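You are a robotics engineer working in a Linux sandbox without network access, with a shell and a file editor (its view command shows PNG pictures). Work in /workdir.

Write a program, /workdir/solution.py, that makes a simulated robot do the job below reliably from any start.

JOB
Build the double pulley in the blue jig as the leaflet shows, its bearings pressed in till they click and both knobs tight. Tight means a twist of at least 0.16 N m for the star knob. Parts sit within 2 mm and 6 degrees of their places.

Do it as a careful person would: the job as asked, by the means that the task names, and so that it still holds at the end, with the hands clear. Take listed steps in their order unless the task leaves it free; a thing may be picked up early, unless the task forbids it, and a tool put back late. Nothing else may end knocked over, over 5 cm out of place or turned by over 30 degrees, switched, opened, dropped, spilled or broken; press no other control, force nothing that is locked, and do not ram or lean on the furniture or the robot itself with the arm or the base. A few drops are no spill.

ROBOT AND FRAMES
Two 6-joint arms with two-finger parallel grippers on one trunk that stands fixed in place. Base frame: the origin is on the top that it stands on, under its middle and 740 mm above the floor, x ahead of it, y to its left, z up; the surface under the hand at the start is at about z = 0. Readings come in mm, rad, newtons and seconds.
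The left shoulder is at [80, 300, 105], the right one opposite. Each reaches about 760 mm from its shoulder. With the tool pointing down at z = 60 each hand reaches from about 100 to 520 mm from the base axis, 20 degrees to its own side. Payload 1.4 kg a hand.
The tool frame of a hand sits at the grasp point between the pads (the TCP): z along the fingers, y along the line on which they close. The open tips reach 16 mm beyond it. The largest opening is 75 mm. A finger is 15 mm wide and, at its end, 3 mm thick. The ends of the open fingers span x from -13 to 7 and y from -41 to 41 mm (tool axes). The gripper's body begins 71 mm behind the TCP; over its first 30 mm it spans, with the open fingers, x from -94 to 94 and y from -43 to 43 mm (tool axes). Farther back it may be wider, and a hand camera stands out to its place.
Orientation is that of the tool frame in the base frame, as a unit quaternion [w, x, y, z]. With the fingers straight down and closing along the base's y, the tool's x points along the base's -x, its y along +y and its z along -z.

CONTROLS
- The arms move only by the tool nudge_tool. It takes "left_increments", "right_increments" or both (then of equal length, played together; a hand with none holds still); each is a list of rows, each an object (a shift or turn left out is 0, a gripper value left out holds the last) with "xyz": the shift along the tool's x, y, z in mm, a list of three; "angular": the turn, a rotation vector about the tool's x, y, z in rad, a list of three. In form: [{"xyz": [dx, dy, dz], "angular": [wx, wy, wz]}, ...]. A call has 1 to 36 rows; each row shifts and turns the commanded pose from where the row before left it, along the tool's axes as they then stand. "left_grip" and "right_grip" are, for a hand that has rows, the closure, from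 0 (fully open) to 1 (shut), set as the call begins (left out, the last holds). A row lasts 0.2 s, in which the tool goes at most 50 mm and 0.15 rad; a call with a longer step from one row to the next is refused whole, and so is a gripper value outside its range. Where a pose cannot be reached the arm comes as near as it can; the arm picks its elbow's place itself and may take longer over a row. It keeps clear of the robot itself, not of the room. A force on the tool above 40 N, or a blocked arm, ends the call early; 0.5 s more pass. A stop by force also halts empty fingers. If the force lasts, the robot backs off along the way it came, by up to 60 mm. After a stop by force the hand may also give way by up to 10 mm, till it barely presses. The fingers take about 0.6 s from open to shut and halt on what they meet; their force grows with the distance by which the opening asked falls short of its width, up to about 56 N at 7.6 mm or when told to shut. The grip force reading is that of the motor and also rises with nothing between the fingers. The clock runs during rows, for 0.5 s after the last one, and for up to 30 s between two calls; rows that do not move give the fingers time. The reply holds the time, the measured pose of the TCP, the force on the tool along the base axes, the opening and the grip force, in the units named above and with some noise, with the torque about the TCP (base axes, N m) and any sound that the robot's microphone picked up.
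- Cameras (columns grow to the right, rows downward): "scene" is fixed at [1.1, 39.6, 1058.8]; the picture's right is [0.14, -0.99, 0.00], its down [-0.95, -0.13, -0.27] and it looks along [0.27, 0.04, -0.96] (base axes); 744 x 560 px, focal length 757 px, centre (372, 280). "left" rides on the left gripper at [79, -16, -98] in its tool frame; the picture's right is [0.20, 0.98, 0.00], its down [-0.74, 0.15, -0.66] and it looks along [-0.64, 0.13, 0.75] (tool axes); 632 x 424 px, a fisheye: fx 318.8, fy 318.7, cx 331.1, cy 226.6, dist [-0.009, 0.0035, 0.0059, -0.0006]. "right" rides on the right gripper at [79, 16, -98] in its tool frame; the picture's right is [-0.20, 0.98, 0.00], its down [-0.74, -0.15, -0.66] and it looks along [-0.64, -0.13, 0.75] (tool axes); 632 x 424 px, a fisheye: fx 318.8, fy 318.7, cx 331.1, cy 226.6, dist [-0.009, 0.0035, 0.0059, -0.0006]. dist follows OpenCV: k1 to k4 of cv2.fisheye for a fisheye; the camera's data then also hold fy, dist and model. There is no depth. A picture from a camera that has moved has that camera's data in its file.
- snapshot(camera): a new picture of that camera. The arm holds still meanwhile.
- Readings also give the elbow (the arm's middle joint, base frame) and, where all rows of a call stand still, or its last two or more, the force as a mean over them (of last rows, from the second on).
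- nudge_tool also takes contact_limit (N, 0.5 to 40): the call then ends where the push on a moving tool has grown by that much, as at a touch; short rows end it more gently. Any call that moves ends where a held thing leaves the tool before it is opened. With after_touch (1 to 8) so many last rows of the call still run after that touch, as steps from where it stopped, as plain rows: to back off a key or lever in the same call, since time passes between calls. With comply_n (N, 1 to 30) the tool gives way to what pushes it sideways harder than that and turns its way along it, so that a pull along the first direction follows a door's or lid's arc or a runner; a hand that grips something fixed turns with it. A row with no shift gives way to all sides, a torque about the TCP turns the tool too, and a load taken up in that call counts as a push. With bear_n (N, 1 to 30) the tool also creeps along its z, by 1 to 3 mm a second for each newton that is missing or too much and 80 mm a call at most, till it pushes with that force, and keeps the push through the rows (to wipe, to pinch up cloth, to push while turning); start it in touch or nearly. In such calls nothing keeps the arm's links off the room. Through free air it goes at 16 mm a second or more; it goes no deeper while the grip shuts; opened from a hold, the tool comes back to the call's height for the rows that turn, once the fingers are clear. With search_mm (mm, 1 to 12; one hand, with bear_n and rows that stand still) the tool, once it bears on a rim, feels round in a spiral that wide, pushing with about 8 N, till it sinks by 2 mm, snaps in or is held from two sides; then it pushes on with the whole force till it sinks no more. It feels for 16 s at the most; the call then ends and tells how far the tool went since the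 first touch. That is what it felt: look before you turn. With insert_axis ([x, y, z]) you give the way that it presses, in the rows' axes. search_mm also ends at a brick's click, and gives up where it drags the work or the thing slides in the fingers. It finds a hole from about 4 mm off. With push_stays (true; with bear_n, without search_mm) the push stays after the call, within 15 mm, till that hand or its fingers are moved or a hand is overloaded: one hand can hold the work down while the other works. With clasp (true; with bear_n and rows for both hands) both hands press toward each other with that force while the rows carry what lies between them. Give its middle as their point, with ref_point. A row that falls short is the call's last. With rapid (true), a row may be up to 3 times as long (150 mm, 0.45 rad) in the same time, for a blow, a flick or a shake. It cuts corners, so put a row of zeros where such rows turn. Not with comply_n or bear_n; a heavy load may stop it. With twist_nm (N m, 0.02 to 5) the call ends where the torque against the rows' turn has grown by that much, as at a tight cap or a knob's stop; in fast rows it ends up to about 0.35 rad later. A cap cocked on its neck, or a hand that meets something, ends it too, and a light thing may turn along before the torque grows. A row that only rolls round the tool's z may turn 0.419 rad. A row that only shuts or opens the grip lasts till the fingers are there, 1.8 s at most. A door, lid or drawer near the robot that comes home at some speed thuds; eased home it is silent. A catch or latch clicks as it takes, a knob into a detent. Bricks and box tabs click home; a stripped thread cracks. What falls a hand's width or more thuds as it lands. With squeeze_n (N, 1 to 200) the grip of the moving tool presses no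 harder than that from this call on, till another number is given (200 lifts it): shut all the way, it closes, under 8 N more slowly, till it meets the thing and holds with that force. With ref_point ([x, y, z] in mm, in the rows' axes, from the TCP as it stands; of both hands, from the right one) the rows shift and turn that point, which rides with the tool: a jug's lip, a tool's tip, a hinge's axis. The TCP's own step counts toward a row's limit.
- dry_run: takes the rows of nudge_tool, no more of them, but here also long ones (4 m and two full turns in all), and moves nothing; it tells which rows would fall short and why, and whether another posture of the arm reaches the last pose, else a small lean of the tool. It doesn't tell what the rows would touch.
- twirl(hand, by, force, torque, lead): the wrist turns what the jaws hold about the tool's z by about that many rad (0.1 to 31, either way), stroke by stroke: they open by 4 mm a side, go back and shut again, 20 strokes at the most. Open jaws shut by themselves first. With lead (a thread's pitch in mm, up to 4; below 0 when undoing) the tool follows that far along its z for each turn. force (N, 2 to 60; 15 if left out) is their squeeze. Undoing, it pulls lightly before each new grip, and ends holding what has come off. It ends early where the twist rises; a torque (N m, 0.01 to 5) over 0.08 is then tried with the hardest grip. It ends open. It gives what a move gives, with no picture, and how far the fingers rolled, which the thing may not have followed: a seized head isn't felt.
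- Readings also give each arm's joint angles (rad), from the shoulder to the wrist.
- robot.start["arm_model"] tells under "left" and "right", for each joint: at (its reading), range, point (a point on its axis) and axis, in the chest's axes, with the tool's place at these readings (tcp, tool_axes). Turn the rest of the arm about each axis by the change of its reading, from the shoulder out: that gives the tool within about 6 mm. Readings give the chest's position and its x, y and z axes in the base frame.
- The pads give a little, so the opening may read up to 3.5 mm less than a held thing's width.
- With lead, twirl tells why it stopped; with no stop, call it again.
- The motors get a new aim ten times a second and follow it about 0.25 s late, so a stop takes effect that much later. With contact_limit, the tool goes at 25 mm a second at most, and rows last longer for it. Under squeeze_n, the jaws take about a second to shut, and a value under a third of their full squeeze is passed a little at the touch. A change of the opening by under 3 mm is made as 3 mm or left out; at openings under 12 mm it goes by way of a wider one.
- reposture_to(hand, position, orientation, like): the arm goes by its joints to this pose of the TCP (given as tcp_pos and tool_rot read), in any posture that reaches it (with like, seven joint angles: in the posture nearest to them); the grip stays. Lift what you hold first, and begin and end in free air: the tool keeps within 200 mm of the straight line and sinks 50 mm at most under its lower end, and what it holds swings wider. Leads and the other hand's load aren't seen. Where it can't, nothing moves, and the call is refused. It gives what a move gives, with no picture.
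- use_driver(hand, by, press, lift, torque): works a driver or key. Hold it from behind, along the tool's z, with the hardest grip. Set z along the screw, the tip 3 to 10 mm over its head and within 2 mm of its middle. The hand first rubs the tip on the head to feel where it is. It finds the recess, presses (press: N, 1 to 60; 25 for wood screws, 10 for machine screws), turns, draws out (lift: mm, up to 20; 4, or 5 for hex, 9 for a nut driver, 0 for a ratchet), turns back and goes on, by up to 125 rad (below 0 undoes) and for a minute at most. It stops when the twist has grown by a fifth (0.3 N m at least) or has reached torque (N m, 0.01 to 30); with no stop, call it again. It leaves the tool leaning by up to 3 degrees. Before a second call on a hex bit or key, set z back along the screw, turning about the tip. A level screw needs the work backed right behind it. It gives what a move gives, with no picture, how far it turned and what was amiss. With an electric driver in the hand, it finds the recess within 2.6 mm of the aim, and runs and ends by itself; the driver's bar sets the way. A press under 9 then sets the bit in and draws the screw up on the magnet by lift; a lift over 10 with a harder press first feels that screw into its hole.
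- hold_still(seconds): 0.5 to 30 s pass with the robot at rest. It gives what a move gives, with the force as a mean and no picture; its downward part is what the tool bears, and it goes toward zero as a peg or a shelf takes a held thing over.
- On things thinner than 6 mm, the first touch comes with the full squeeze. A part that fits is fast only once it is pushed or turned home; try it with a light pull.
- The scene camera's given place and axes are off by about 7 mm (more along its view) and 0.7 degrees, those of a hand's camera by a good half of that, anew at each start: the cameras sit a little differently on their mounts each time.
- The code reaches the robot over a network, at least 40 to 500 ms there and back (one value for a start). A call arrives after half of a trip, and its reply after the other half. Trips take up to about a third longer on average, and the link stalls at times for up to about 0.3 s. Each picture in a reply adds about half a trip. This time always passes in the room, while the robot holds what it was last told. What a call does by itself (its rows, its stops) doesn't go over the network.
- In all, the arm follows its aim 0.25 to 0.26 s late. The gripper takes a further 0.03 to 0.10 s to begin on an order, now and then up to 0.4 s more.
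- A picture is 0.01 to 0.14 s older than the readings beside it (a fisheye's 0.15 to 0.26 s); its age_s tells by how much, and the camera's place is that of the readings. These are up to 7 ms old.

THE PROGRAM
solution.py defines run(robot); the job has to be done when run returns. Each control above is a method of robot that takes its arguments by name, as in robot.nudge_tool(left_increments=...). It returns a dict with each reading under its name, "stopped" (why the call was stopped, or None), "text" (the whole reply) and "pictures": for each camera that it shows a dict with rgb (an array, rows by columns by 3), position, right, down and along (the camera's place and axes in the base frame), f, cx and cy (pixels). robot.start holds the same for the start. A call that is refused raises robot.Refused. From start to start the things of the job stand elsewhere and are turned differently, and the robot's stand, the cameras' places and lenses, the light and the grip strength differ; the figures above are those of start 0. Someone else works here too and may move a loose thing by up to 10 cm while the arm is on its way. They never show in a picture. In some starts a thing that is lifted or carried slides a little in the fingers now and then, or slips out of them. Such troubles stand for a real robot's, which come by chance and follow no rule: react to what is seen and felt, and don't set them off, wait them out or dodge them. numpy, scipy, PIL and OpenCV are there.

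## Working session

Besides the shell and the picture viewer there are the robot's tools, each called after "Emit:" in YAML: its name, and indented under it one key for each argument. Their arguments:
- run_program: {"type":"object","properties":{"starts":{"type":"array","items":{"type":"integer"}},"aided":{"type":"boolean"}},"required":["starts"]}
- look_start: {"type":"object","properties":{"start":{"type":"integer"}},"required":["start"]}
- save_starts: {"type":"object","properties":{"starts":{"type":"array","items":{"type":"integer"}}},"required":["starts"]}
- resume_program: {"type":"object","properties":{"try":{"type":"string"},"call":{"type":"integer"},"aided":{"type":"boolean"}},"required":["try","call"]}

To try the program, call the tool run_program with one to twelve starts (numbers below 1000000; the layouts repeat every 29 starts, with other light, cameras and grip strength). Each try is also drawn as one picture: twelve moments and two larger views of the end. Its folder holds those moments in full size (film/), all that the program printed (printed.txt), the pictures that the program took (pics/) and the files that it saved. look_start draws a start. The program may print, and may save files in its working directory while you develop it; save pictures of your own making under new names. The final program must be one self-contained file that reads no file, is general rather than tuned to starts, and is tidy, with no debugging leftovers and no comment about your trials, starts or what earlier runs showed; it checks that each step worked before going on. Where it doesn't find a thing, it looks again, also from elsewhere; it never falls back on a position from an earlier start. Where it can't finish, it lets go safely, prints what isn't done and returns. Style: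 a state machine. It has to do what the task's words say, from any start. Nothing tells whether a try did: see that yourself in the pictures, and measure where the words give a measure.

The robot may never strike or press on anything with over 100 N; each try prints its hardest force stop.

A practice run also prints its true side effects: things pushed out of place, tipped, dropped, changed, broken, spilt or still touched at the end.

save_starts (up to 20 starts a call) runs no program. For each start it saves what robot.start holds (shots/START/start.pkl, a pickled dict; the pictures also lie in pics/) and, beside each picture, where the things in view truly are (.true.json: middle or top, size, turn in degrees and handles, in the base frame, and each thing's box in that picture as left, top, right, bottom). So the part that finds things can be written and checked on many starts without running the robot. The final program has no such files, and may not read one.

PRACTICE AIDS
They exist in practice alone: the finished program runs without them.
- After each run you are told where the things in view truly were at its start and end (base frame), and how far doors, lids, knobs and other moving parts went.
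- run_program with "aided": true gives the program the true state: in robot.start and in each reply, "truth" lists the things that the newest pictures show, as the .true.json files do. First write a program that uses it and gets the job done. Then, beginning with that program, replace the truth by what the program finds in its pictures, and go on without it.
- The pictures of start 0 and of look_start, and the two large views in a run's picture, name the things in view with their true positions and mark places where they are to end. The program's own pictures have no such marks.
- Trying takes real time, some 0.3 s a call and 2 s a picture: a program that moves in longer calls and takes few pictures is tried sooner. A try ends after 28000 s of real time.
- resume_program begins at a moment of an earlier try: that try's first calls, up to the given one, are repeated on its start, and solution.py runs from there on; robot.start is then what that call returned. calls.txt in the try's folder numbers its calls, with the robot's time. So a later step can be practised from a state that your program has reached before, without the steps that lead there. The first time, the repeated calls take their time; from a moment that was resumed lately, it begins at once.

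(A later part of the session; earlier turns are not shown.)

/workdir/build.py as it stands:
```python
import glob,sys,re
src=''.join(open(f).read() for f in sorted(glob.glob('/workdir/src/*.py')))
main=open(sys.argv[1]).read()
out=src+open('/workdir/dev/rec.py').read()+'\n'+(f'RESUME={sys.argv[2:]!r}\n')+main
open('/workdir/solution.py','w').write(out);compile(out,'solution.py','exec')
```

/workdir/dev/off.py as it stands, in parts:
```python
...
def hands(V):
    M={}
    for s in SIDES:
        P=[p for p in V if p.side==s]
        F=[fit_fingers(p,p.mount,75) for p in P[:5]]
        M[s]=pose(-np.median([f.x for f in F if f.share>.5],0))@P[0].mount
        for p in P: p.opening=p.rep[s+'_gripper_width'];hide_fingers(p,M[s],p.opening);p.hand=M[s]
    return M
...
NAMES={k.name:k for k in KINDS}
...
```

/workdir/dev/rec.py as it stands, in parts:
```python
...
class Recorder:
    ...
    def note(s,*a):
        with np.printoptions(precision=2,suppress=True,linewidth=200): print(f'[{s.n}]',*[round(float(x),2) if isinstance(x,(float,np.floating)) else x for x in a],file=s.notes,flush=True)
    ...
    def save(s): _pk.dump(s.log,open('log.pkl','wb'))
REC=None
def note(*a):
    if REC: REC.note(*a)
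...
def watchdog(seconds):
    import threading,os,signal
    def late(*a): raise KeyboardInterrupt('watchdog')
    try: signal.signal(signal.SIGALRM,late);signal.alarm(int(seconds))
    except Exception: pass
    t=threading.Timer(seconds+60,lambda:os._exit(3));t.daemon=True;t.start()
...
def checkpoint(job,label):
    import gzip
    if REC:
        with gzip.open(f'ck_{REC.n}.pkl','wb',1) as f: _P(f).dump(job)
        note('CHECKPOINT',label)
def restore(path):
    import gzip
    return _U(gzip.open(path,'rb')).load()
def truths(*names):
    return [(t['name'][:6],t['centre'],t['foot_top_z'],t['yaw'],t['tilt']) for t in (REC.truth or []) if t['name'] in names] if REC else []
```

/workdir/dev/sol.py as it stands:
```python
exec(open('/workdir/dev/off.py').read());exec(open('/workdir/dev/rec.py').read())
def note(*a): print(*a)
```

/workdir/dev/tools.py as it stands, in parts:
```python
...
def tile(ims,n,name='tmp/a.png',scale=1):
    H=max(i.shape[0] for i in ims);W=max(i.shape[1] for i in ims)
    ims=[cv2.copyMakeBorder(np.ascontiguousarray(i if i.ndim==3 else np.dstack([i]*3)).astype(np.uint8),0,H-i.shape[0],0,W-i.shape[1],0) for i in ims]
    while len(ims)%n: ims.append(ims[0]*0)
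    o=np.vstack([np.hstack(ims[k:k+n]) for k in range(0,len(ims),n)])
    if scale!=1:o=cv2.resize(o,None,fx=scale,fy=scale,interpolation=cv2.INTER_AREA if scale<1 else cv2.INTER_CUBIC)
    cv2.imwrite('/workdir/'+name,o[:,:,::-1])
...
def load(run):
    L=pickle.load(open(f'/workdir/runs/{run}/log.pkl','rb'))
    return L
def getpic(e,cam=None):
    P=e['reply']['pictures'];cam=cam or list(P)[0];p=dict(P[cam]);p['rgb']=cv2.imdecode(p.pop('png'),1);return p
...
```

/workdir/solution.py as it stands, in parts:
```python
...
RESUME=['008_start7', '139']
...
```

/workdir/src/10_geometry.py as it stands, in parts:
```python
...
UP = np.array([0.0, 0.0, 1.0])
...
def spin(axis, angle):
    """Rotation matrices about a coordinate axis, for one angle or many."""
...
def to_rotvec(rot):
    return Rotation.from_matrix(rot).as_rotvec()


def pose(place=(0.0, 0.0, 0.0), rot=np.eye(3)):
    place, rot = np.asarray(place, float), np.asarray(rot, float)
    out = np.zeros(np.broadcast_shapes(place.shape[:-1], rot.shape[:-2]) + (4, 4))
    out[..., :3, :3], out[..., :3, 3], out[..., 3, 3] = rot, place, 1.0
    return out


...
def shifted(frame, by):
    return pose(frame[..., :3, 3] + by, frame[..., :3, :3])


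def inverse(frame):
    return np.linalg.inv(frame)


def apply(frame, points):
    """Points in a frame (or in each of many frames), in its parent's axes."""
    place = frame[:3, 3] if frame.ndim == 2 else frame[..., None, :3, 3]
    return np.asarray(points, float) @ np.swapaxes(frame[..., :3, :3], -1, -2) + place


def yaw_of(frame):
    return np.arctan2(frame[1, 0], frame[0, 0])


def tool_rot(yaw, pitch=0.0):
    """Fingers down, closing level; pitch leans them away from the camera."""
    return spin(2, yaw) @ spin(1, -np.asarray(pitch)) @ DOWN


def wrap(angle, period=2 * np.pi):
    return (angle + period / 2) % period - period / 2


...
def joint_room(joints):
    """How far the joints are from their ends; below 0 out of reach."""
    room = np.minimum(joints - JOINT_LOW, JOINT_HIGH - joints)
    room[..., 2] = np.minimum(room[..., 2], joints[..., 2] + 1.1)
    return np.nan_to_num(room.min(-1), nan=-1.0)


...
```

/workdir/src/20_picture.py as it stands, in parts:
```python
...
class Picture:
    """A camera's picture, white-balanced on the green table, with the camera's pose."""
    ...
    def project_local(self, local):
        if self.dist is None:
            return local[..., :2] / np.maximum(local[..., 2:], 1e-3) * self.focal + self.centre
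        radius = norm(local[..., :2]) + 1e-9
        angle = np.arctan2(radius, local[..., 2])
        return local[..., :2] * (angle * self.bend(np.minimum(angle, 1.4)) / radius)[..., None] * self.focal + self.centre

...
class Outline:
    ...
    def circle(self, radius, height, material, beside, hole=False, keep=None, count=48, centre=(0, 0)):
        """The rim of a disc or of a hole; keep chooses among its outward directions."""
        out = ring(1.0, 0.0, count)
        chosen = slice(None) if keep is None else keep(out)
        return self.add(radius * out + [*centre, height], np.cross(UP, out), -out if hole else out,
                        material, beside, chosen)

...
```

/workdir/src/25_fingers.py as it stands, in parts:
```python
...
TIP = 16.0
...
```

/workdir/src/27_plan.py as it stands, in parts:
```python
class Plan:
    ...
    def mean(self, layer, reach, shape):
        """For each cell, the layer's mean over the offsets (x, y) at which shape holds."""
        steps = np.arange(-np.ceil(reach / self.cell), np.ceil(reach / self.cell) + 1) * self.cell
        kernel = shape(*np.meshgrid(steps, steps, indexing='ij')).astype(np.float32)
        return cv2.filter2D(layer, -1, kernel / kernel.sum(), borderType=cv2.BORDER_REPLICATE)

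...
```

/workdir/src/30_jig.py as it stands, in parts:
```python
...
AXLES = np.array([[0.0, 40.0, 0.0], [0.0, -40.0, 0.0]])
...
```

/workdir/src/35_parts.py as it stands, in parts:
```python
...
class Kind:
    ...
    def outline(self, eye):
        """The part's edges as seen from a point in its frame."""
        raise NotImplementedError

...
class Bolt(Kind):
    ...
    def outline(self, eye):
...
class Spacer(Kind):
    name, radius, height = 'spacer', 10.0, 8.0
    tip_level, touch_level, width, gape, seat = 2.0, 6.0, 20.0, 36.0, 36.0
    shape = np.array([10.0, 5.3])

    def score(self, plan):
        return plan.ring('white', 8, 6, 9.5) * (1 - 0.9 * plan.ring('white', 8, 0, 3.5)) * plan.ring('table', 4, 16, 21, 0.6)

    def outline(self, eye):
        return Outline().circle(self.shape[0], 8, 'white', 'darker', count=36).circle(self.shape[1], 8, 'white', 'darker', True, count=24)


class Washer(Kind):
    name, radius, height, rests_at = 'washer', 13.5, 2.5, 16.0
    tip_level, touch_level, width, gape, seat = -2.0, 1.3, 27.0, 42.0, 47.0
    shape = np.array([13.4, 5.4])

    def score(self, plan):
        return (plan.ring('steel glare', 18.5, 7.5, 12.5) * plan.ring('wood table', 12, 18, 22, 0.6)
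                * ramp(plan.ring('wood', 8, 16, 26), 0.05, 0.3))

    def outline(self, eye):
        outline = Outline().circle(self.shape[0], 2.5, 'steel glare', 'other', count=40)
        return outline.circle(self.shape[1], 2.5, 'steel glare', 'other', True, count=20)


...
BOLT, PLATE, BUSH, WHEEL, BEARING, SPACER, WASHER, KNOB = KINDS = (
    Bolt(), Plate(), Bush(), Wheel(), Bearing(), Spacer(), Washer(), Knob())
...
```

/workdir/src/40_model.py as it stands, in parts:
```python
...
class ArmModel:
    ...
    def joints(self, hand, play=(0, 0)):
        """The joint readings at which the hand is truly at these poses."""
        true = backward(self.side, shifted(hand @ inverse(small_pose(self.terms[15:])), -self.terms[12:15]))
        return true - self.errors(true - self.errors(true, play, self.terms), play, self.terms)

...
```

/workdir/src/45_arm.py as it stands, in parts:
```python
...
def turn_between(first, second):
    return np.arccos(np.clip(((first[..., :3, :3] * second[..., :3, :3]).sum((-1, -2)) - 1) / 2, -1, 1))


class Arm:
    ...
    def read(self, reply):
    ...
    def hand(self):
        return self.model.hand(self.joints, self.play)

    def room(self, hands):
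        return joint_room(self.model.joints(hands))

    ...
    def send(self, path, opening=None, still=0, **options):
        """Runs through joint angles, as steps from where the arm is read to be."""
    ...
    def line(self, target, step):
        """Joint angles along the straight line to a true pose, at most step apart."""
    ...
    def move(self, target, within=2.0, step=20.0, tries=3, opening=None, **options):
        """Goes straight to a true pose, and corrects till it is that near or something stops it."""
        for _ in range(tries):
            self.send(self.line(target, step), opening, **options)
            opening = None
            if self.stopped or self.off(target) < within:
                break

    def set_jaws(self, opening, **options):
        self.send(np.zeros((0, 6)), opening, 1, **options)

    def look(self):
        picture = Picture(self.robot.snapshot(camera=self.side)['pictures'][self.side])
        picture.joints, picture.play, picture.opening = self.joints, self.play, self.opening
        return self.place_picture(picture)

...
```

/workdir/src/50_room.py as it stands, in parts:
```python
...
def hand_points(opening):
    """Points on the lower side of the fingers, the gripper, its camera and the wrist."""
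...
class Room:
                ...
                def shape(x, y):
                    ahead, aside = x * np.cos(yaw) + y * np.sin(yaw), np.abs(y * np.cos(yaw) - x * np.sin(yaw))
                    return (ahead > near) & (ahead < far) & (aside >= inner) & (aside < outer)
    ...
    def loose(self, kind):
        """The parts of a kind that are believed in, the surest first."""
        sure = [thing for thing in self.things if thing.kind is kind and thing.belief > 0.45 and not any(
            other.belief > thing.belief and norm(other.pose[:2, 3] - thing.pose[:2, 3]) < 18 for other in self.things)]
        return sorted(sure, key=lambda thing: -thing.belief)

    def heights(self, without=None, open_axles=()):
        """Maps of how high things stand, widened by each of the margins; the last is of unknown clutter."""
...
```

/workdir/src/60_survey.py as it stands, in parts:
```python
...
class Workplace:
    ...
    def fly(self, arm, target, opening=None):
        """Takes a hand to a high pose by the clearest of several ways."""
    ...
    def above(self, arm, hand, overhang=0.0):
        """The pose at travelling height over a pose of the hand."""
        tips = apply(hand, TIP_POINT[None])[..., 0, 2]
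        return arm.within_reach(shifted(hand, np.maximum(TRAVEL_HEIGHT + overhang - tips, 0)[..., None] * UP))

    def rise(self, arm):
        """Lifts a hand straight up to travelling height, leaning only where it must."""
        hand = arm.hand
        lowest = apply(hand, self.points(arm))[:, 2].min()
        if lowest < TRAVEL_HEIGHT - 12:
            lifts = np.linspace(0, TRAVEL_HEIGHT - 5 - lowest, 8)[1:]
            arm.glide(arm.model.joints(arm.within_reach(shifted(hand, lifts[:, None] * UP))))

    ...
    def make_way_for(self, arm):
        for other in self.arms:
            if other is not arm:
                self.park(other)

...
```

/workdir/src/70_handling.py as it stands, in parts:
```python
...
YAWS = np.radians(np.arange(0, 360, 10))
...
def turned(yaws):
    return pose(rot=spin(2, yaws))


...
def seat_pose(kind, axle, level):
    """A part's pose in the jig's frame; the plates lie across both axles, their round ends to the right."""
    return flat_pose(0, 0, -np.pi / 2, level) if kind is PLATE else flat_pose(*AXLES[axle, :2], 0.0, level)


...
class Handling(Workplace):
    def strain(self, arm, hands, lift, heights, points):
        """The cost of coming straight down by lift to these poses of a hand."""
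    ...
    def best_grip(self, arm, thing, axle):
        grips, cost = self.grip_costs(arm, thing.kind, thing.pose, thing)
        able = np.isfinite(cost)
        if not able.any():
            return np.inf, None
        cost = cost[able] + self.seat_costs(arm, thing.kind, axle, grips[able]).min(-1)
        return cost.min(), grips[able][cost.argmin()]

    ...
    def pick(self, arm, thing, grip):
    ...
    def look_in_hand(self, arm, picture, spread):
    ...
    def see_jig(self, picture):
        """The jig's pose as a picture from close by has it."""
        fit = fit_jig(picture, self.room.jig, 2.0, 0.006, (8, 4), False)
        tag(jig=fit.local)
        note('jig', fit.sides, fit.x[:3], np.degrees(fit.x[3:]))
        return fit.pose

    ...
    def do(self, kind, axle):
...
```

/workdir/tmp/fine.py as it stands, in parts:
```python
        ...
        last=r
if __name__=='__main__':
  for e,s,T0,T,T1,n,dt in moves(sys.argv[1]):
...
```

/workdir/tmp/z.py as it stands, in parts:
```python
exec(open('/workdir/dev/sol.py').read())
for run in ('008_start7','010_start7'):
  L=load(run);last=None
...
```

```bash
cd /workdir && cat > tmp/m3.py <<'E'
OFFS=(0,)
def press(w,arm,axle):
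    jig=w.room.jig
    yaws=YAWS;hands=jig@pose(AXLES[axle]+(38+TIP)*UP,tool_rot(yaws))
    cost=w.strain(arm,hands,35,w.room.heights(open_axles=(axle,)),hand_points(17))+0.05*turn_between(hands,arm.hand)
    local=inverse(jig)@hands[cost.argmin()]
    w.make_way_for(arm);w.fly(arm,w.above(arm,jig@local),17)
    arm.move(shifted(jig@local,28*UP),1.5)
    jig=w.see_jig(arm.look())
    arm.move(shifted(jig@local,27*UP),0.8,8,4)
    arm.move(shifted(jig@local,12*UP),1,8,2,contact_limit=8)
    for k in range(6):
        arm.send(arm.line(shifted(jig@local,(arm.hand[2,3]-(jig@local)[2,3]-4)*UP),2),contact_limit=30)
        note('press',arm.hand[:3,3]-(jig@local)[:3,3],arm.force,arm.stopped is not None,np.degrees(to_rotvec((inverse(jig@local)@arm.hand)[:3,:3])))
        if arm.force[2]>28: break
    arm.look();note(truths('ball bearing','pulley wheel'))
    w.rise(arm);arm.look();note(truths('ball bearing','pulley wheel'))
def run(robot):
    global REC
    watchdog(1200);robot=REC=Recorder(robot,int(RESUME[1]))
    try:
        w=restore(f'/workdir/runs/{RESUME[0]}/ck_{RESUME[1]}.pkl');w.__class__=Handling
        press(w,w.arms[0],0)
        w.do(BEARING,1)
        press(w,w.arms[1],1)
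        checkpoint(w,'pressed')
        for kind,axle in ((SPACER,0),(SPACER,1),(PLATE,0),(WASHER,0),(WASHER,1)):
            w.do(kind,axle)
    except BaseException: print(_tb.format_exc()[-300:])
    robot.save()
E
python - <<'E'
s=open('/workdir/src/35_parts.py').read()
s=s.replace("2.0, 6.0, 20.0, 36.0, 36.0","2.0, 6.0, 20.0, 36.0, 38.4").replace("-2.0, 1.3, 27.0, 42.0, 47.0","-2.0, 1.3, 27.0, 42.0, 49.4")
open('/workdir/src/35_parts.py','w').write(s)
E
python build.py tmp/m3.py 010_start7 480
```

```text
(no output)
```

Emit:
resume_program:
  try: "010_start7"
  call: 480
  aided: true

```text
start 7: the program ran to its end; ended at 829 s after 178 calls; force stops 0; side effects: none; picture: runs/011_start7/film.png
truly, at the start (base frame, mm): side plate middle [221.0, 386.0, 18.0], turned -72.0 degrees; side plate middle [306.0, 414.0, 18.0], turned -72.0 degrees; axle bolt middle [372.0, -89.0, 26.0], turned 115.0 degrees; flanged bush middle [443.0, 134.0, 5.0], turned 16.0 degrees; pulley wheel middle [411.0, -166.0, 8.0], turned -83.0 degrees; spacer middle [320.0, -96.0, 4.0], turned 98.0 degrees; washer middle [297.0, -283.0, 17.0], turned -70.0 degrees; axle bolt middle [443.0, 355.0, 26.0], turned 105.0 degrees; flanged bush middle [192.0, 35.0, 5.0], turned 49.0 degrees; pulley wheel middle [204.0, 214.0, 8.0], turned -153.0 degrees; spacer middle [119.0, 26.0, 4.0], turned -2.0 degrees; washer middle [346.0, -265.0, 17.0], turned -70.0 degrees; ball bearing middle [213.0, -176.0, 5.0], turned -11.0 degrees; star knob middle [152.0, 116.0, 11.0], turned -7.0 degrees; ball bearing middle [571.0, -105.0, 5.0], turned -59.0 degrees; star knob middle [336.0, -29.0, 11.0], turned -115.0 degrees
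truly, at the end (base frame, mm): side plate middle [328.0, 125.0, 18.0], turned -90.0 degrees; side plate middle [328.0, 126.0, 49.0], turned -90.0 degrees; axle bolt middle [328.0, 85.0, 36.0], turned 150.0 degrees; pulley wheel middle [328.0, 86.0, 30.0], turned -39.0 degrees; washer middle [328.0, 164.0, 51.0], turned -7.0 degrees; axle bolt middle [328.0, 165.0, 36.0], turned 90.0 degrees; pulley wheel middle [328.0, 165.0, 30.0], turned -156.0 degrees; washer middle [329.0, 85.0, 52.0], turned -53.0 degrees; star knob middle [152.0, 116.0, 11.0], turned -7.0 degrees; star knob middle [336.0, -29.0, 11.0], turned -115.0 degrees; plate rest middle [263.0, 400.0, 8.0], turned -72.0 degrees; pulley leaflet middle [580.0, 143.0, 133.0], turned -90.0 degrees; washer pegs middle [322.0, -274.0, 10.0], turned -70.0 degrees; notebook middle [608.0, 475.0, 7.0], turned -84.0 degrees; hex key middle [548.0, -235.0, 3.0], turned -115.0 degrees; pencil middle [538.0, 645.0, 4.0], turned -75.0 degrees
```

```bash
cd /workdir && grep -v -e '] fly' -e 'contact$' -e look_at -e 'near off' runs/011_start7/notes.txt | cut -c1-280
```

```text
[483] jig [17 16  6 15] [ 0.36 -0.35 -0.02] [-0.06  0.1  -0.02]
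[486] press [0.55 0.85 8.98] [ 3.  -1.   1.7] False [-0.21  0.09 -0.01]
[487] press [0.69 0.56 5.06] [-0.1 -0.5  1. ] False [-0.21  0.08 -0.24]
[488] press [-1.4  -0.65  1.48] [1.7 1.1 2.8] False [ 0.02 -0.19  0.34]
[489] press [-1.59 -0.55  0.66] [-0.7  1.8 10.1] False [-0.01  0.17  0.09]
[490]   robot: nudge_tool heard: snap
[490] press [-1.57 -0.53 -0.88] [ 1.2  0.2 18.6] False [ 0.1   0.83 -0.05]
[491] press [-2.36 -0.19 -2.07] [ 1.3  3.  25.7] False [0.24 0.76 0.05]
[492] [('pulley', [328.0, 85.0, 30.0], [22.0, 39.0], -37.0, 0), ('pulley', [328.0, 164.0, 30.0], [22.0, 38.0], -156.0, 0), ('ball b', [328.0, 164.0, 33.0], [28.0, 38.0], -11.0, 0), ('ball b', [571.0, -105.0, 5.0], [0.0, 10.0], -59.0, 0)]
[494] [('pulley', [328.0, 85.0, 30.0], [22.0, 38.0], -37.0, 0), ('pulley', [328.0, 164.0, 30.0], [22.0, 38.0], -156.0, 0), ('ball b', [328.0, 164.0, 34.0], [29.0, 39.0], -11.0, 0), ('ball b', [571.0, -105.0, 5.0], [0.0, 10.0], -59.0, 0)]
[494] DO ball bearing 1 right [ inf 2.55] [ 540.64 -125.23]
[502] grasp off [0.16 0.48 0.14] [3.1 0.3 0.5]
[503] gripped 28.9 16.3 [-0.33 -0.24 -0.89] [ 0.3 -0.2  0.1]
[505] in hand 0.67 0.61 [ 2.08 -0.2   0.98] [0.22 0.23] [ 6.45 -0.17 19.47] 28.9 [('ball b', [328.0, 164.0, 34.0], [29.0, 39.0], -11.0, 0), ('ball b', [569.0, -106.0, 94.0], [88.0, 99.0], -59.0, 0)]
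[505] CHECKPOINT picked
[508] in hand 0.73 0.62 [0.06 0.01 0.07] [-0.01 -0.26] [ 6.33 -0.16 19.47] 28.9 [('ball b', [328.0, 164.0, 34.0], [29.0, 39.0], -11.0, 0), ('ball b', [328.0, 87.0, 74.0], [69.0, 80.0], -62.0, 1)]
[508] jig [ 6 19  9  8] [-0.71  0.24 -0.84] [ 0.18  0.21 -0.1 ]
[514] TOL 0 [0.29 0.72 3.17] [-0.41 -0.24 -5.93] [-1.7 -1.7 -0.3] False
[515] in hand 0.65 0.58 [ 0.08  0.01 -0.02] [-0.04 -0.32] [ 6.25 -0.15 19.56] 28.9 [('ball b', [328.0, 164.0, 34.0], [29.0, 39.0], -11.0, 0), ('ball b', [328.0, 85.0, 60.0], [55.0, 66.0], -62.0, 0)]
[516] down [ 0.45  0.28 35.65] [-1.6 -1.9  1.5] True
[517] [('ball b', [328.0, 165.0, 34.0], [28.0, 39.0], -11.0, 0), ('ball b', [328.0, 86.0, 41.0], [36.0, 46.0], -63.0, 0)]
[520] jig [ 6 18  6  8] [-1.36  0.34 -0.29] [0.17 0.17 0.  ]
[520] placed 0.78 [ -0.12 -39.81  28.63] [('ball b', [328.0, 165.0, 34.0], [29.0, 39.0], -11.0, 0), ('ball b', [328.0, 86.0, 35.0], [30.0, 40.0], -66.0, 0)]
[520] CHECKPOINT placed
[523] jig [24 11 24 24] [-0.59  0.6   0.25] [0.01 0.35 0.19]
[527] press [ 0.12 -0.09  8.59] [4.6 5.5 1.2] False [0.12 0.09 0.18]
[528] press [-0.64  0.37  4.98] [-0.1  0.6  1. ] False [-0.11 -0.   -0.17]
[529] press [-0.04 -0.59  1.49] [1.3 4.  3. ] False [ 0.1  -0.14 -0.18]
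[530] press [ 0.38 -0.99  0.2 ] [1.3 2.9 8.4] False [-0.09  0.22 -0.05]
[531] press [ 0.28 -0.68 -0.4 ] [-0.3  0.1  9.1] False [-0.07  0.45  0.07]
[532] press [-0.31 -0.75 -1.5 ] [-1.8  0.5 14.2] False [-0.08  0.33  0.1 ]
[533] [('pulley', [328.0, 86.0, 30.0], [22.0, 38.0], -39.0, 0), ('pulley', [328.0, 165.0, 30.0], [22.0, 39.0], -155.0, 0), ('ball b', [328.0, 165.0, 34.0], [28.0, 39.0], -11.0, 0), ('ball b', [328.0, 86.0, 34.0], [29.0, 39.0], -66.0, 1)]
[535] [('pulley', [328.0, 86.0, 30.0], [22.0, 38.0], -39.0, 0), ('pulley', [328.0, 165.0, 30.0], [22.0, 38.0], -155.0, 0), ('ball b', [328.0, 165.0, 34.0], [29.0, 39.0], -11.0, 0), ('ball b', [328.0, 86.0, 35.0], [30.0, 40.0], -66.0, 0)]
[535] CHECKPOINT pressed
[535] DO spacer 0 left [0.1  1.25 0.   1.25] [ 298.06 -100.85]
[544] grasp off [ 0.3   0.15 -1.13] [ 0.6 -0.9  0. ]
[545] gripped 19.4 17.2 [-0.38 -0.12  1.4 ] [ 2.8 -6.7  0.4]
[547] in hand 0.14 0.11 [-1.35  0.09 -0.16] [0.01 0.1 ] [ 1.03  0.09 17.03] 19.4 [('spacer', [321.0, -95.0, 85.0], [80.0, 90.0], 98.0, 4), ('spacer', [119.0, 26.0, 4.0], [0.0, 8.0], -2.0, 0)]
[547] CHECKPOINT picked
[550] in hand 0.02 0.02 [-0.45 -0.   -0.08] [ 0.   -0.01] [ 1.48  0.09 17.11] 19.4 [('spacer', [326.0, 165.0, 71.0], [67.0, 75.0], 125.0, 0), ('spacer', [119.0, 26.0, 4.0], [0.0, 8.0], -2.0, 0)]
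[550] jig [24 12  8 24] [ 1.07 -0.73  0.69] [0.19 0.15 0.02]
[556] TOL 0 [-0.02 -0.02  2.31] [ 0.11  0.73 -4.93] [ 1.  -0.7  1.6] False
[557] in hand 0.05 0.04 [-0.07 -0.01 -0.02] [ 0. -0.] [ 1.54  0.07 17.13] 19.4 [('spacer', [327.0, 164.0, 61.0], [56.0, 65.0], 125.0, 0), ('spacer', [119.0, 26.0, 4.0], [0.0, 8.0], -2.0, 0)]
[558] down [ 0.62  0.52 38.15] [-1.8  1.5 -0.6] True
[559] [('spacer', [327.0, 164.0, 43.0], [39.0, 47.0], 125.0, 0), ('spacer', [119.0, 26.0, 4.0], [0.0, 8.0], -2.0, 0)]
[562] jig [24 15 10 24] [ 0.36 -0.83  0.85] [ 0.28  0.24 -0.  ]
[562] placed 0.62 [-0.24 40.37 37.98] [('spacer', [327.0, 164.0, 43.0], [39.0, 47.0], 125.0, 0), ('spacer', [119.0, 26.0, 4.0], [0.0, 8.0], -2.0, 0)]
[562] CHECKPOINT placed
[562] DO spacer 1 left [0.1 0.3] [103.98  31.74]
[567] grasp off [-0.04 -0.06 -0.24] [ 0.  -0.9  5.9]
[568] gripped 19.0 17.6 [-1.03 -0.06  0.2 ] [-0.3 -1.4  2.6]
[570] in hand 0.14 0.13 [ 0.03 -0.    0.01] [-0.    0.04] [ 0.06 -0.   17.75] 19.0 [('spacer', [327.0, 164.0, 43.0], [39.0, 47.0], 125.0, 0), ('spacer', [118.0, 25.0, 84.0], [80.0, 88.0], -1.0, 0)]
[570] CHECKPOINT picked
[573] in hand 0.34 0.27 [-0.07  0.08 -0.02] [-0.    0.07] [ 0.13  0.07 17.77] 19.0 [('spacer', [327.0, 164.0, 43.0], [39.0, 47.0], 125.0, 0), ('spacer', [327.0, 87.0, 72.0], [68.0, 76.0], -4.0, 1)]
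[573] jig [ 0 17  7 18] [ 0.14 -0.71 -0.01] [-0.06  0.02 -0.1 ]
[579] TOL 0 [-0.34 -0.53  1.77] [ 0.48  0.27 -5.95] [ 0.6 -1.3  0.6] False
[580] in hand 0.36 0.29 [-0.02  0.03 -0.04] [-0.    0.08] [ 0.17  0.1  17.81] 19.0 [('spacer', [327.0, 164.0, 43.0], [39.0, 47.0], 124.0, 0), ('spacer', [327.0, 85.0, 61.0], [57.0, 65.0], -4.0, 1)]
[581] down [ 0.62  0.76 37.94] [-1.1  0.1  0.4] True
[582] [('spacer', [327.0, 164.0, 43.0], [38.0, 47.0], 124.0, 0), ('spacer', [327.0, 85.0, 44.0], [40.0, 48.0], -4.0, 1)]
[585] jig [ 0 17 18 17] [-0.11  0.    0.54] [-0.04  0.13  0.05]
[585] placed 0.57 [  0.2  -39.57  38.7 ] [('spacer', [327.0, 164.0, 43.0], [39.0, 47.0], 124.0, 0), ('spacer', [328.0, 85.0, 44.0], [40.0, 48.0], -4.0, 0)]
[585] CHECKPOINT placed
[585] DO side plate 0 left [0.4 inf] [310.62 410.43]
[590] grasp off [-0.49  0.    0.17] [-0.1 -0.2  1.6]
[591] gripped 55.8 17.7 [ 0.44  0.18 -0.51] [1.3 0.  0.1]
[593] in hand 1.0 0.87 [ 0.2  -0.22  0.55] [-0.13  0.59  0.07] [-0.3  -0.22 13.62] 55.8 [('side p', [327.0, 125.0, 18.0], [16.0, 19.0], -90.0, 0), ('side p', [305.0, 414.0, 85.0], [84.0, 87.0], -72.0, 0)]
[593] CHECKPOINT picked
[596] in hand 0.96 0.81 [-0.12 -0.04  0.1 ] [-0.04 -0.03  0.04] [-0.18 -0.26 13.51] 55.8 [('side p', [327.0, 125.0, 18.0], [16.0, 19.0], -90.0, 0), ('side p', [327.0, 125.0, 68.0], [66.0, 70.0], -90.0, 0)]
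[596] jig [ 0 13  0  5] [0.63 0.   0.17] [-0. -0. -0.]
[602] TOL 0 [0.65 0.31 2.33] [ 0.17  0.46 -6.1 ] [ 0.4 -0.2 -1.7] False
[603] in hand 0.94 0.82 [-0.01  0.02  0.11] [-0.08  0.    0.03] [-0.17 -0.25 13.4 ] 55.8 [('side p', [327.0, 125.0, 18.0], [16.0, 19.0], -90.0, 0), ('side p', [328.0, 125.0, 57.0], [55.0, 59.0], -90.0, 0)]
[604] down [ 0.46  1.02 46.37] [-2.   1.8  0.7] True
[605] [('side p', [327.0, 125.0, 18.0], [16.0, 19.0], -90.0, 0), ('side p', [328.0, 125.0, 49.0], [46.0, 51.0], -90.0, 1)]
[608] jig [ 0 16  5  8] [ 0.46 -0.29  0.61] [0.   0.04 0.02]
[608] placed 0.31 [-1.45  0.18 20.59] [('side p', [327.0, 125.0, 18.0], [16.0, 19.0], -90.0, 0), ('side p', [328.0, 125.0, 49.0], [46.0, 51.0], -90.0, 1)]
[608] CHECKPOINT placed
[608] DO washer 0 right [3.25 1.19  inf 1.19] [ 264.72 -284.84]
[616] grasp off [ 0.42  0.09 -0.1 ] [ 2.2 -0.7  0.5]
[617] gripped 26.9 17.3 [ 0.19 -0.    0.  ] [ 0.2 -0.4  1.1]
[619] in hand 0.85 0.73 [ 0.15  0.12 -0.3 ] [-0.06  1.13] [ 3.01  0.12 15.47] 26.5 [('washer', [297.0, -283.0, 85.0], [84.0, 87.0], -69.0, 0), ('washer', [346.0, -265.0, 17.0], [16.0, 19.0], -70.0, 0)]
[619] CHECKPOINT picked
[622] in hand 0.79 0.71 [ 0.01 -0.07 -0.06] [-0.01  0.  ] [ 3.02  0.05 15.53] 26.5 [('washer', [329.0, 166.0, 66.0], [64.0, 67.0], -12.0, 1), ('washer', [346.0, -265.0, 17.0], [16.0, 19.0], -70.0, 0)]
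[622] jig [ 9 12  0  3] [-0.09  0.42  0.04] [ 0.04  0.05 -0.01]
[627] TOL 0 [0.35 0.38 2.09] [ 0.2  -0.72 -4.17] [1.7 4.5 5.6] False
[628] in hand 0.19 0.14 [-0.33 -0.08 -0.19] [-0.02  0.27] [ 3.4  -0.03 15.57] 26.5 [('washer', [329.0, 166.0, 59.0], [48.0, 70.0], -14.0, 38), ('washer', [346.0, -265.0, 17.0], [16.0, 19.0], -70.0, 0)]
[629] down [ 0.99 -0.73 53.55] [ 1.1  0.6 -0.8] True
[630] [('washer', [329.0, 166.0, 60.0], [48.0, 71.0], -12.0, 40), ('washer', [346.0, -265.0, 17.0], [16.0, 19.0], -70.0, 0)]
[633] jig [ 8 10  0  3] [-0.36  0.17 -0.26] [ 0.02  0.03 -0.02]
[633] placed 0.13 [ 0.1  39.93 50.05] [('washer', [328.0, 166.0, 58.0], [48.0, 69.0], -10.0, 34), ('washer', [346.0, -265.0, 17.0], [16.0, 19.0], -70.0, 0)]
[633] CHECKPOINT placed
[633] DO washer 1 right [inf 0.2] [ 313.79 -269.37]
[640] grasp off [-0.42 -0.19 -0.71] [-1.3 -1.  -0.6]
[641] gripped 26.9 16.5 [0.01 0.3  0.4 ] [ 0.1 -0.2  0.4]
[643] in hand 0.89 0.76 [-0.23  0.03 -0.41] [0.05 0.97] [ 0.08  0.03 14.92] 26.9 [('washer', [328.0, 166.0, 58.0], [48.0, 69.0], -10.0, 34), ('washer', [345.0, -265.0, 88.0], [87.0, 89.0], -69.0, 0)]
[643] CHECKPOINT picked
[646] in hand 0.89 0.8 [-0.07  0.02  0.01] [ 0.   -0.11] [ 0.14  0.06 14.9 ] 26.9 [('washer', [328.0, 166.0, 58.0], [48.0, 69.0], -10.0, 34), ('washer', [329.0, 83.0, 64.0], [63.0, 66.0], -53.0, 1)]
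[646] jig [11 24 24  3] [-0.19  0.27  0.62] [0.16 0.31 0.11]
[652] TOL 0 [-0.41  0.25  1.28] [-0.25  0.39  1.  ] [-2.6 -1.8  0.2] True
[653] in hand 0.89 0.81 [ 0.15  0.05 -0.06] [-0.03  0.03] [ 0.01  0.11 14.99] 26.9 [('washer', [328.0, 166.0, 58.0], [48.0, 69.0], -10.0, 34), ('washer', [329.0, 86.0, 64.0], [62.0, 65.0], -53.0, 1)]
[654] down [-0.38 -0.07 55.64] [-0.9 -0.4 -1.3] True
[655] [('washer', [328.0, 164.0, 51.0], [49.0, 52.0], -7.0, 1), ('washer', [329.0, 85.0, 57.0], [56.0, 58.0], -53.0, 0)]
[658] jig [10 24 24  4] [-0.36 -0.01 -0.59] [0.13 0.3  0.13]
[658] placed 0.72 [ -0.11 -39.6   50.76] [('washer', [328.0, 164.0, 51.0], [49.0, 52.0], -7.0, 1), ('washer', [329.0, 85.0, 52.0], [50.0, 53.0], -53.0, 1)]
[658] CHECKPOINT placed
```

```bash
cd /workdir && cat > tmp/m3.py <<'E'
OFFS=(0,)
def screw_path(arm,axis,hand,turn,step,sink):
    n=int(np.ceil(abs(turn)/step));sh=np.arange(1,n+1)/n
    hands=axis@pose(-sink*sh[:,None]*UP,spin(2,turn*sh))@inverse(axis)@hand
    return arm.model.joints(hands,arm.play)
def knob(w,axle):
    kind=KNOB
    options=[(*w.best_grip(arm,thing,axle),arm,thing) for thing in w.room.loose(kind)[:2] for arm in w.arms[axle:axle+1]]
    cost,grip,arm,thing=min(options,key=lambda o:o[0]);note('cost',cost)
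    w.pick(arm,thing,grip)
    turns=YAWS;jig=w.room.jig
    def hand_for(jig,level,t): return jig@seat_pose(kind,axle,level)@turned(t)@inverse(arm.load.pose)
    J=arm.model.joints(hand_for(jig,61,turns));note(J[:,5],joint_room(J))
    ok=joint_room(J)>.1;t=turns[ok][np.argmax(J[ok,5])]
    w.fly(arm,w.above(arm,hand_for(jig,73,t),8))
    arm.move(hand_for(jig,66,t),1)
    p=arm.look();w.look_in_hand(arm,p,(1,.3,.5,.005,.01,.02));jig=w.see_jig(p)
    arm.move(hand_for(jig,63,t),.6,8,5)
    for lv in (60,58,56,54):
        arm.send(arm.line(hand_for(jig,lv,t),2));note('down',lv,arm.hand[:3,3]-hand_for(jig,0,t)[:3,3],arm.force)
        if arm.force[2]>6: break
    arm.look();note(truths(kind.name));checkpoint(w,'knob on')
    axis=jig@pose(AXLES[axle])
    for stroke in range(16):
        h0=arm.hand
        for k in range(3):
            arm.send(screw_path(arm,axis,arm.hand,-np.pi/3,.08,.25),twist_nm=.25)
            note('turn',np.degrees(wrap(yaw_of(arm.hand)-yaw_of(h0))),(inverse(axis)@arm.hand@arm.load.pose)[:3,3],arm.force,arm.torque,arm.joints[5],arm.opening)
            if arm.stopped: break
        if stroke<3 or arm.stopped or stroke%3==0: arm.look();note(truths(kind.name))
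        if arm.stopped:
            checkpoint(w,'stop')
            for k in range(6):
                arm.send(screw_path(arm,axis,arm.hand,-.04,.02,0))
                note('more',np.degrees(wrap(yaw_of(arm.hand)-yaw_of(h0))),arm.force,arm.torque,arm.opening)
            arm.look();note(truths(kind.name))
            break
        arm.set_jaws(50)
        arm.send(screw_path(arm,axis,arm.hand,np.pi,.13,0))
        arm.set_jaws(0,squeeze_n=30)
def run(robot):
    global REC
    watchdog(1200);robot=REC=Recorder(robot,int(RESUME[1]))
    try:
        w=restore(f'/workdir/runs/{RESUME[0]}/ck_{RESUME[1]}.pkl');w.__class__=Handling
        knob(w,0)
    except BaseException: print(_tb.format_exc()[-300:])
    robot.save()
E
python build.py tmp/m3.py 011_start7 658
cat > tmp/show.py <<'E'
exec(open('/workdir/dev/sol.py').read())
def show(items,box=45,s=2):
    ims=[]
    for run,ns in items:
        L={e['n']:e for e in load(run)}
        for n in ns:
            e=L[n];p=Picture(getpic(e));t=e['tags'];o=cv2.resize(p.raw,None,fx=s,fy=s,interpolation=cv2.INTER_CUBIC);c=np.array([300,250])
            if 'fit' in t:
                k=NAMES[t['kind']];ol=k.outline(inverse(t['fit'])[:3,3]);px=p.project_local(apply(t['fit'],ol.points));c=px.mean(0)
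                for u in px: cv2.circle(o,tuple(int(a) for a in ((u+.5)*s-.5)*16),14,(255,255,0),-1,cv2.LINE_AA,4)
            h=box*s;c=np.clip((c*s).astype(int),0,[o.shape[1],o.shape[0]]);o=cv2.copyMakeBorder(o,h,h,h,h,0)[c[1]:c[1]+2*h,c[0]:c[0]+2*h].copy()
            cv2.putText(o,str(n),(3,14),0,.5,(255,255,255));ims.append(o)
    return ims
if __name__=='__main__':
    tile(show([('008_start7',[57,60,65]),('010_start7',[149,152,198,429,480]),('011_start7',[547,550,573,622,628,646,658])],60,2),5)
E
python tmp/show.py
```

```text
(no output)
```

View /workdir/tmp/a.png

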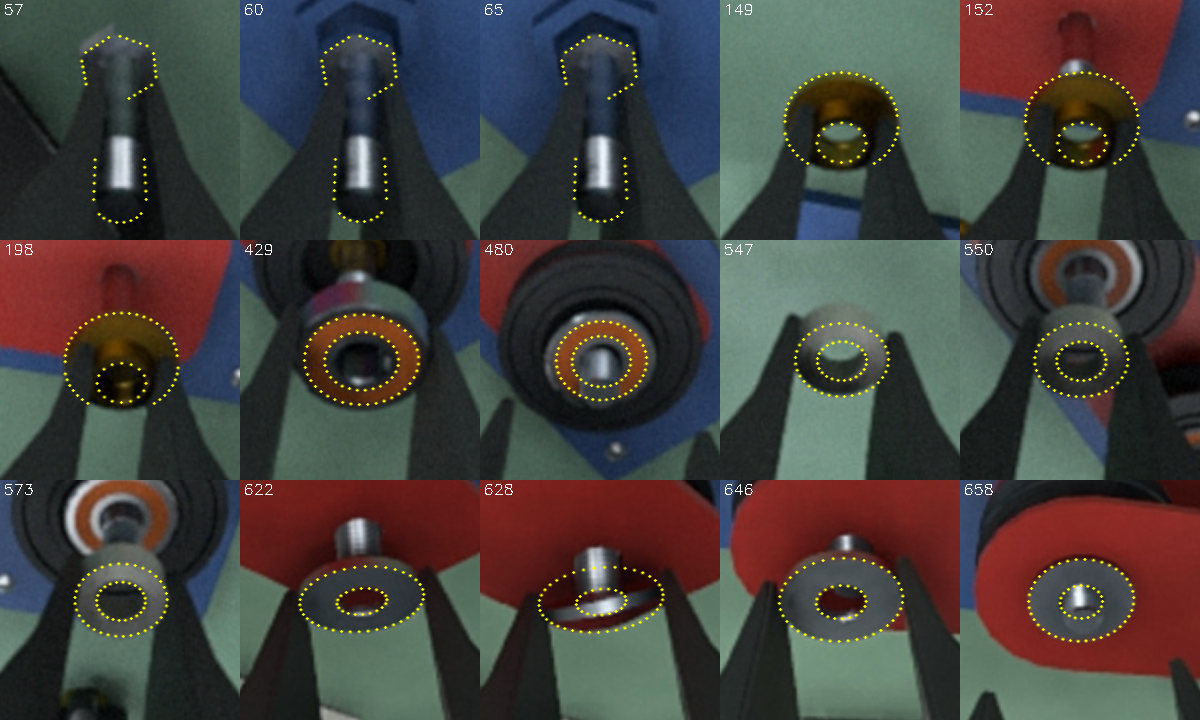

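Emit:
resume_program:
  try: "011_start7"
  call: 658
  aided: true

```text
start 7: the program ran to its end; ended at 1013 s after 76 calls; force stops 0; side effects: none; picture: runs/012_start7/film.png
truly, at the start (base frame, mm): side plate middle [221.0, 386.0, 18.0], turned -72.0 degrees; side plate middle [306.0, 414.0, 18.0], turned -72.0 degrees; axle bolt middle [372.0, -89.0, 26.0], turned 115.0 degrees; flanged bush middle [443.0, 134.0, 5.0], turned 16.0 degrees; pulley wheel middle [411.0, -166.0, 8.0], turned -83.0 degrees; spacer middle [320.0, -96.0, 4.0], turned 98.0 degrees; washer middle [297.0, -283.0, 17.0], turned -70.0 degrees; axle bolt middle [443.0, 355.0, 26.0], turned 105.0 degrees; flanged bush middle [192.0, 35.0, 5.0], turned 49.0 degrees; pulley wheel middle [204.0, 214.0, 8.0], turned -153.0 degrees; spacer middle [119.0, 26.0, 4.0], turned -2.0 degrees; washer middle [346.0, -265.0, 17.0], turned -70.0 degrees; ball bearing middle [213.0, -176.0, 5.0], turned -11.0 degrees; star knob middle [152.0, 116.0, 11.0], turned -7.0 degrees; ball bearing middle [571.0, -105.0, 5.0], turned -59.0 degrees; star knob middle [336.0, -29.0, 11.0], turned -115.0 degrees
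truly, at the end (base frame, mm): side plate middle [327.0, 125.0, 18.0], turned -90.0 degrees; side plate middle [328.0, 125.0, 49.0], turned -90.0 degrees; axle bolt middle [328.0, 85.0, 36.0], turned 150.0 degrees; pulley wheel middle [327.0, 86.0, 30.0], turned -39.0 degrees; washer middle [328.0, 165.0, 51.0], turned -8.0 degrees; pulley wheel middle [328.0, 165.0, 30.0], turned -156.0 degrees; washer middle [328.0, 85.0, 52.0], turned -53.0 degrees; star knob middle [328.0, 166.0, 66.0], turned 65.0 degrees; star knob middle [336.0, -29.0, 11.0], turned -115.0 degrees; washer pegs middle [322.0, -274.0, 10.0], turned -70.0 degrees; pulley leaflet middle [580.0, 143.0, 133.0], turned -90.0 degrees; plate rest middle [263.0, 400.0, 8.0], turned -72.0 degrees; enamel mug middle [568.0, -405.0, 40.0], turned 50.0 degrees; hex key middle [548.0, -235.0, 3.0], turned -115.0 degrees; tape measure middle [638.0, -205.0, 33.0], turned -70.0 degrees; insulating tape middle [668.0, -325.0, 10.0], turned -90.0 degrees
ools/robot_link.py", line 27, in nap
       ~~~~~~~~~~~~~^^^^^^^^^^^^^^^^^^^^
  File "solution.py", line 1512, in late
    def late(*a): raise KeyboardInterrupt('watchdog')
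                  ^^^^^^^^^^^^^^^^^^^^^^^^^^^^^^^^^^^
KeyboardInterrupt: watchdog
```

```bash
cd /workdir && grep -v -e '] fly' -e 'contact$' -e look_at -e 'near off' runs/012_start7/notes.txt | cut -c1-200
```

```text
[658] cost 0.0
[666] grasp off [0.44 0.45 0.45] [ 1.  -1.6  0.6]
[667] gripped 35.7 16.5 [-0.5   0.22 -0.41] [0.  0.5 0.7]
[669] in hand 0.7 0.61 [0.03 0.16 0.28] [-0.05 -1.25 -0.48] [ 0.29  0.15 24.16] 35.7 [('star k', [151.0, 114.0, 93.0], [82.0, 103.0], -7.0, 0), ('star k', [336.0, -29.0, 11.0], [0.0, 21.0], -115.0, 0)
[669] [ 0.36  0.51  0.67  0.82  0.98  1.15  1.31  1.49  1.66  1.84  2.03  2.22  2.42  2.62  2.83  3.03 -3.04 -2.83 -2.63 -2.43 -2.24 -2.05 -1.86 -1.68 -1.51 -1.34 -1.18 -1.02 -0.86 -0.7  -0.55 -0.4  -
 -0.09  0.06  0.21] [ 0.33  0.34  0.35  0.36  0.36  0.37  0.38  0.39  0.4   0.22  0.03 -0.16 -0.36 -0.56 -0.77 -0.98 -0.98 -0.78 -0.57 -0.37 -0.18  0.01  0.2   0.37  0.38  0.38  0.37  0.36  0.35  0.34
  0.33  0.33  0.33]
[673] in hand 0.66 0.51 [ 0.07 -0.04 -0.04] [ 0.   -0.1  -0.13] [ 0.19  0.11 24.2 ] 35.7 [('star k', [328.0, 166.0, 78.0], [66.0, 89.0], 55.0, 2), ('star k', [336.0, -29.0, 11.0], [0.0, 21.0], -115.0,
[673] jig [ 3  1  0 16] [ 0.57 -1.29  0.24] [-0.08  0.03  0.02]
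[679] down 60 [-0.13  0.03 60.8 ] [-2.2 -0.3  0.4]
[680] down 58 [-0.6  0.2 59.2] [-1.2  1.5  2.8]
[681] down 56 [-0.43 -0.   58.58] [-2.   1.2  6.6]
[682] [('star k', [327.0, 164.0, 72.0], [61.0, 83.0], 55.0, 1), ('star k', [336.0, -29.0, 11.0], [0.0, 21.0], -115.0, 0)]
[682] CHECKPOINT knob on
[683] turn -59.42 [-0.99 -0.02 57.79] [-0.5  1.9  8.6] [0.01 0.   0.04] 0.84 35.7
[684] turn -119.38 [-0.86  1.06 57.4 ] [-0.1  0.4  6.1] [0.02 0.01 0.06] -0.08 35.7
[685] turn -179.44 [ 0.2   2.13 57.12] [ 1.6 -2.5 10.8] [0.03 0.11 0.09] -1.01 35.7
[686] [('star k', [326.0, 165.0, 71.0], [60.0, 82.0], -125.0, 2), ('star k', [336.0, -29.0, 11.0], [0.0, 21.0], -115.0, 0)]
[690] turn -59.3 [-3.37 -0.89 53.5 ] [-2.1  1.   0.2] [0.04 0.   0.02] 0.84 35.7
[691] turn -119.23 [-3.13  2.84 53.39] [-1.7  1.9  0.3] [0.01 0.02 0.08] -0.07 35.7
[692] turn -179.13 [ 0.37  4.27 53.43] [ 4.5 -1.5  1.6] [-0.05  0.13  0.1 ] -0.99 35.7
[693] [('star k', [328.0, 165.0, 70.0], [59.0, 81.0], 56.0, 1), ('star k', [336.0, -29.0, 11.0], [0.0, 21.0], -115.0, 0)]
[697] turn -59.45 [-5.03 -1.96 53.07] [-4.5  1.7  0.3] [0.01 0.   0.06] 0.85 35.7
[698] turn -119.42 [-4.54  3.04 52.7 ] [-0.8  1.1 -0.1] [-0.03  0.08  0.09] -0.06 35.7
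[699] turn -179.25 [ 0.21  5.79 52.65] [ 2.7 -0.4  0.8] [-0.03  0.05  0.05] -0.99 35.7
[700] [('star k', [326.0, 164.0, 69.0], [58.0, 80.0], -123.0, 1), ('star k', [336.0, -29.0, 11.0], [0.0, 21.0], -115.0, 0)]
[704] turn -59.57 [-4.39 -3.09 51.94] [-1.3 -0.3 -1.2] [-0.02  0.02  0.05] 0.86 35.4
[705] turn -119.64 [-5.11  2.32 52.1 ] [2.2 0.1 0.3] [0.   0.04 0.07] -0.06 35.4
[706] turn -179.36 [-0.86  6.03 51.67] [ 1.4 -0.3  0.2] [0.06 0.04 0.08] -0.99 35.4
[707] [('star k', [326.0, 165.0, 69.0], [57.0, 81.0], 59.0, 3), ('star k', [336.0, -29.0, 11.0], [0.0, 21.0], -115.0, 0)]
[711] turn -59.53 [-5.76 -2.54 51.29] [-4.4  1.8 -0.1] [-0.06  0.    0.09] 0.86 35.7
[712] turn -119.5 [-5.14  3.92 51.51] [ 1.3 -0.5  0.2] [-0.06  0.03  0.08] -0.05 35.7
[713] turn -179.49 [ 0.48  6.91 51.48] [-2.3  2.9 -0.5] [-0.1   0.06  0.07] -0.99 35.7
[717] turn -59.37 [-6.76 -1.97 50.38] [-2.4  1.1  0.1] [0.05 0.01 0.05] 0.85 35.4
[718] turn -118.97 [-5.51  4.75 50.68] [ 2.1  0.1 -0.2] [-0.02  0.03  0.05] -0.05 35.4
[719] turn -179.13 [ 1.24  7.75 50.49] [ 2.2 -1.1  0.9] [-0.09  0.11  0.02] -0.99 35.4
[723] turn -59.07 [-8.92 -2.65 49.99] [-1.4  1.1 -0.6] [0.02 0.   0.08] 0.86 35.7
[724] turn -119.06 [-7.54  6.3  49.9 ] [-0.1 -1.2  0.2] [0.   0.02 0.06] -0.05 35.7
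[725] turn -179.04 [ 1.32 10.51 49.71] [ 2.1 -0.6  2. ] [-0.05  0.05  0.04] -0.99 35.7
[726] [('star k', [327.0, 164.0, 66.0], [56.0, 77.0], -116.0, 0), ('star k', [336.0, -29.0, 11.0], [0.0, 21.0], -115.0, 0)]
[730] turn -59.72 [-10.13  -3.82  48.18] [-4.4  1.7 -0.3] [-0.06  0.07  0.07] 0.86 34.7
[731] turn -119.36 [-9.42  7.08 47.64] [-3.4  2.  -0.2] [0.   0.08 0.06] -0.05 34.7
[732] turn -179.28 [ 1.52 11.89 47.7 ] [ 3.1 -2.5  0.4] [0.05 0.04 0.07] -1.0 34.7
```

```bash
cd /workdir; ls -l --time-style=full-iso runs/012_start7 | awk '{print $7,$9}'; ls -l --time-style=full-iso runs/012_start7/pics | grep png | awk '{print $7,$9}' | tail -12; ls -l --time-style=full-iso runs/01[01]_start7/ck* runs/01[01]_start7/sol* | awk '{print $7,$9}'; ps aux --sort=-%cpu | head -5 | cut -c1-200
```

```text
 
00:00:00.000000000 calls.txt
12:09:44.474681817 ck_682.pkl
12:28:46.090729969 film
00:00:00.000000000 film.png
12:28:27.322729177 log.pkl
12:28:20.318728881 notes.txt
12:26:11.382495248 pics
12:28:27.318729177 printed.txt
12:02:13.004468571 solution.py
00:00:00.000000000 716_right.png
00:00:00.000000000 719_left.png
00:00:00.000000000 721_left.png
00:00:00.000000000 727_left.png
00:00:00.000000000 731_left.png
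00:00:00.000000000 741_left.png
00:00:00.000000000 745_left.png
00:00:00.000000000 752_left.png
00:00:00.000000000 760_left.png
00:00:00.000000000 767_left.png
00:00:00.000000000 787_left.png
11:34:58.746593845 runs/010_start7/ck_149.pkl
11:36:20.702597301 runs/010_start7/ck_203.pkl
11:36:35.902597942 runs/010_start7/ck_213.pkl
11:38:19.582602315 runs/010_start7/ck_276.pkl
11:38:33.778602914 runs/010_start7/ck_286.pkl
11:39:48.786606078 runs/010_start7/ck_347.pkl
11:40:04.798606753 runs/010_start7/ck_358.pkl
11:41:37.294610655 runs/010_start7/ck_416.pkl
11:41:54.762611391 runs/010_start7/ck_426.pkl
11:43:24.762615187 runs/010_start7/ck_480.pkl
11:32:46.509676486 runs/010_start7/solution.py
11:54:06.770642266 runs/011_start7/ck_505.pkl
11:54:58.034644428 runs/011_start7/ck_520.pkl
11:55:36.962646070 runs/011_start7/ck_535.pkl
11:55:58.350646973 runs/011_start7/ck_547.pkl
11:56:25.934648136 runs/011_start7/ck_562.pkl
11:56:38.262648656 runs/011_start7/ck_570.pkl
11:57:15.646650233 runs/011_start7/ck_585.pkl
11:57:28.954650794 runs/011_start7/ck_593.pkl
11:58:01.930652185 runs/011_start7/ck_608.pkl
11:58:18.358652878 runs/011_start7/ck_619.pkl
11:59:11.702655128 runs/011_start7/ck_633.pkl
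11:59:25.466655708 runs/011_start7/ck_643.pkl
12:00:01.814657241 runs/011_start7/ck_658.pkl
11:45:16.324522575 runs/011_start7/solution.py
USER       PID %CPU %MEM    VSZ   RSS TTY      STAT START   TIME COMMAND
root         1  0.1  0.3  65012 13108 ?        S<Ll 01:29   1:17 /process_api --firecracker-init --addr 0.0.0.0:2024 --max-ws-buffer-size 32768 --block-local-connections --log-vsock-port 5002 --contro
root      3552  0.0  0.0      0     0 ?        I    12:28   0:00 [kdamond.0]
root      2671  0.0  0.0      0     0 ?        I    11:08   0:00 [kworker/0:2-events]
```

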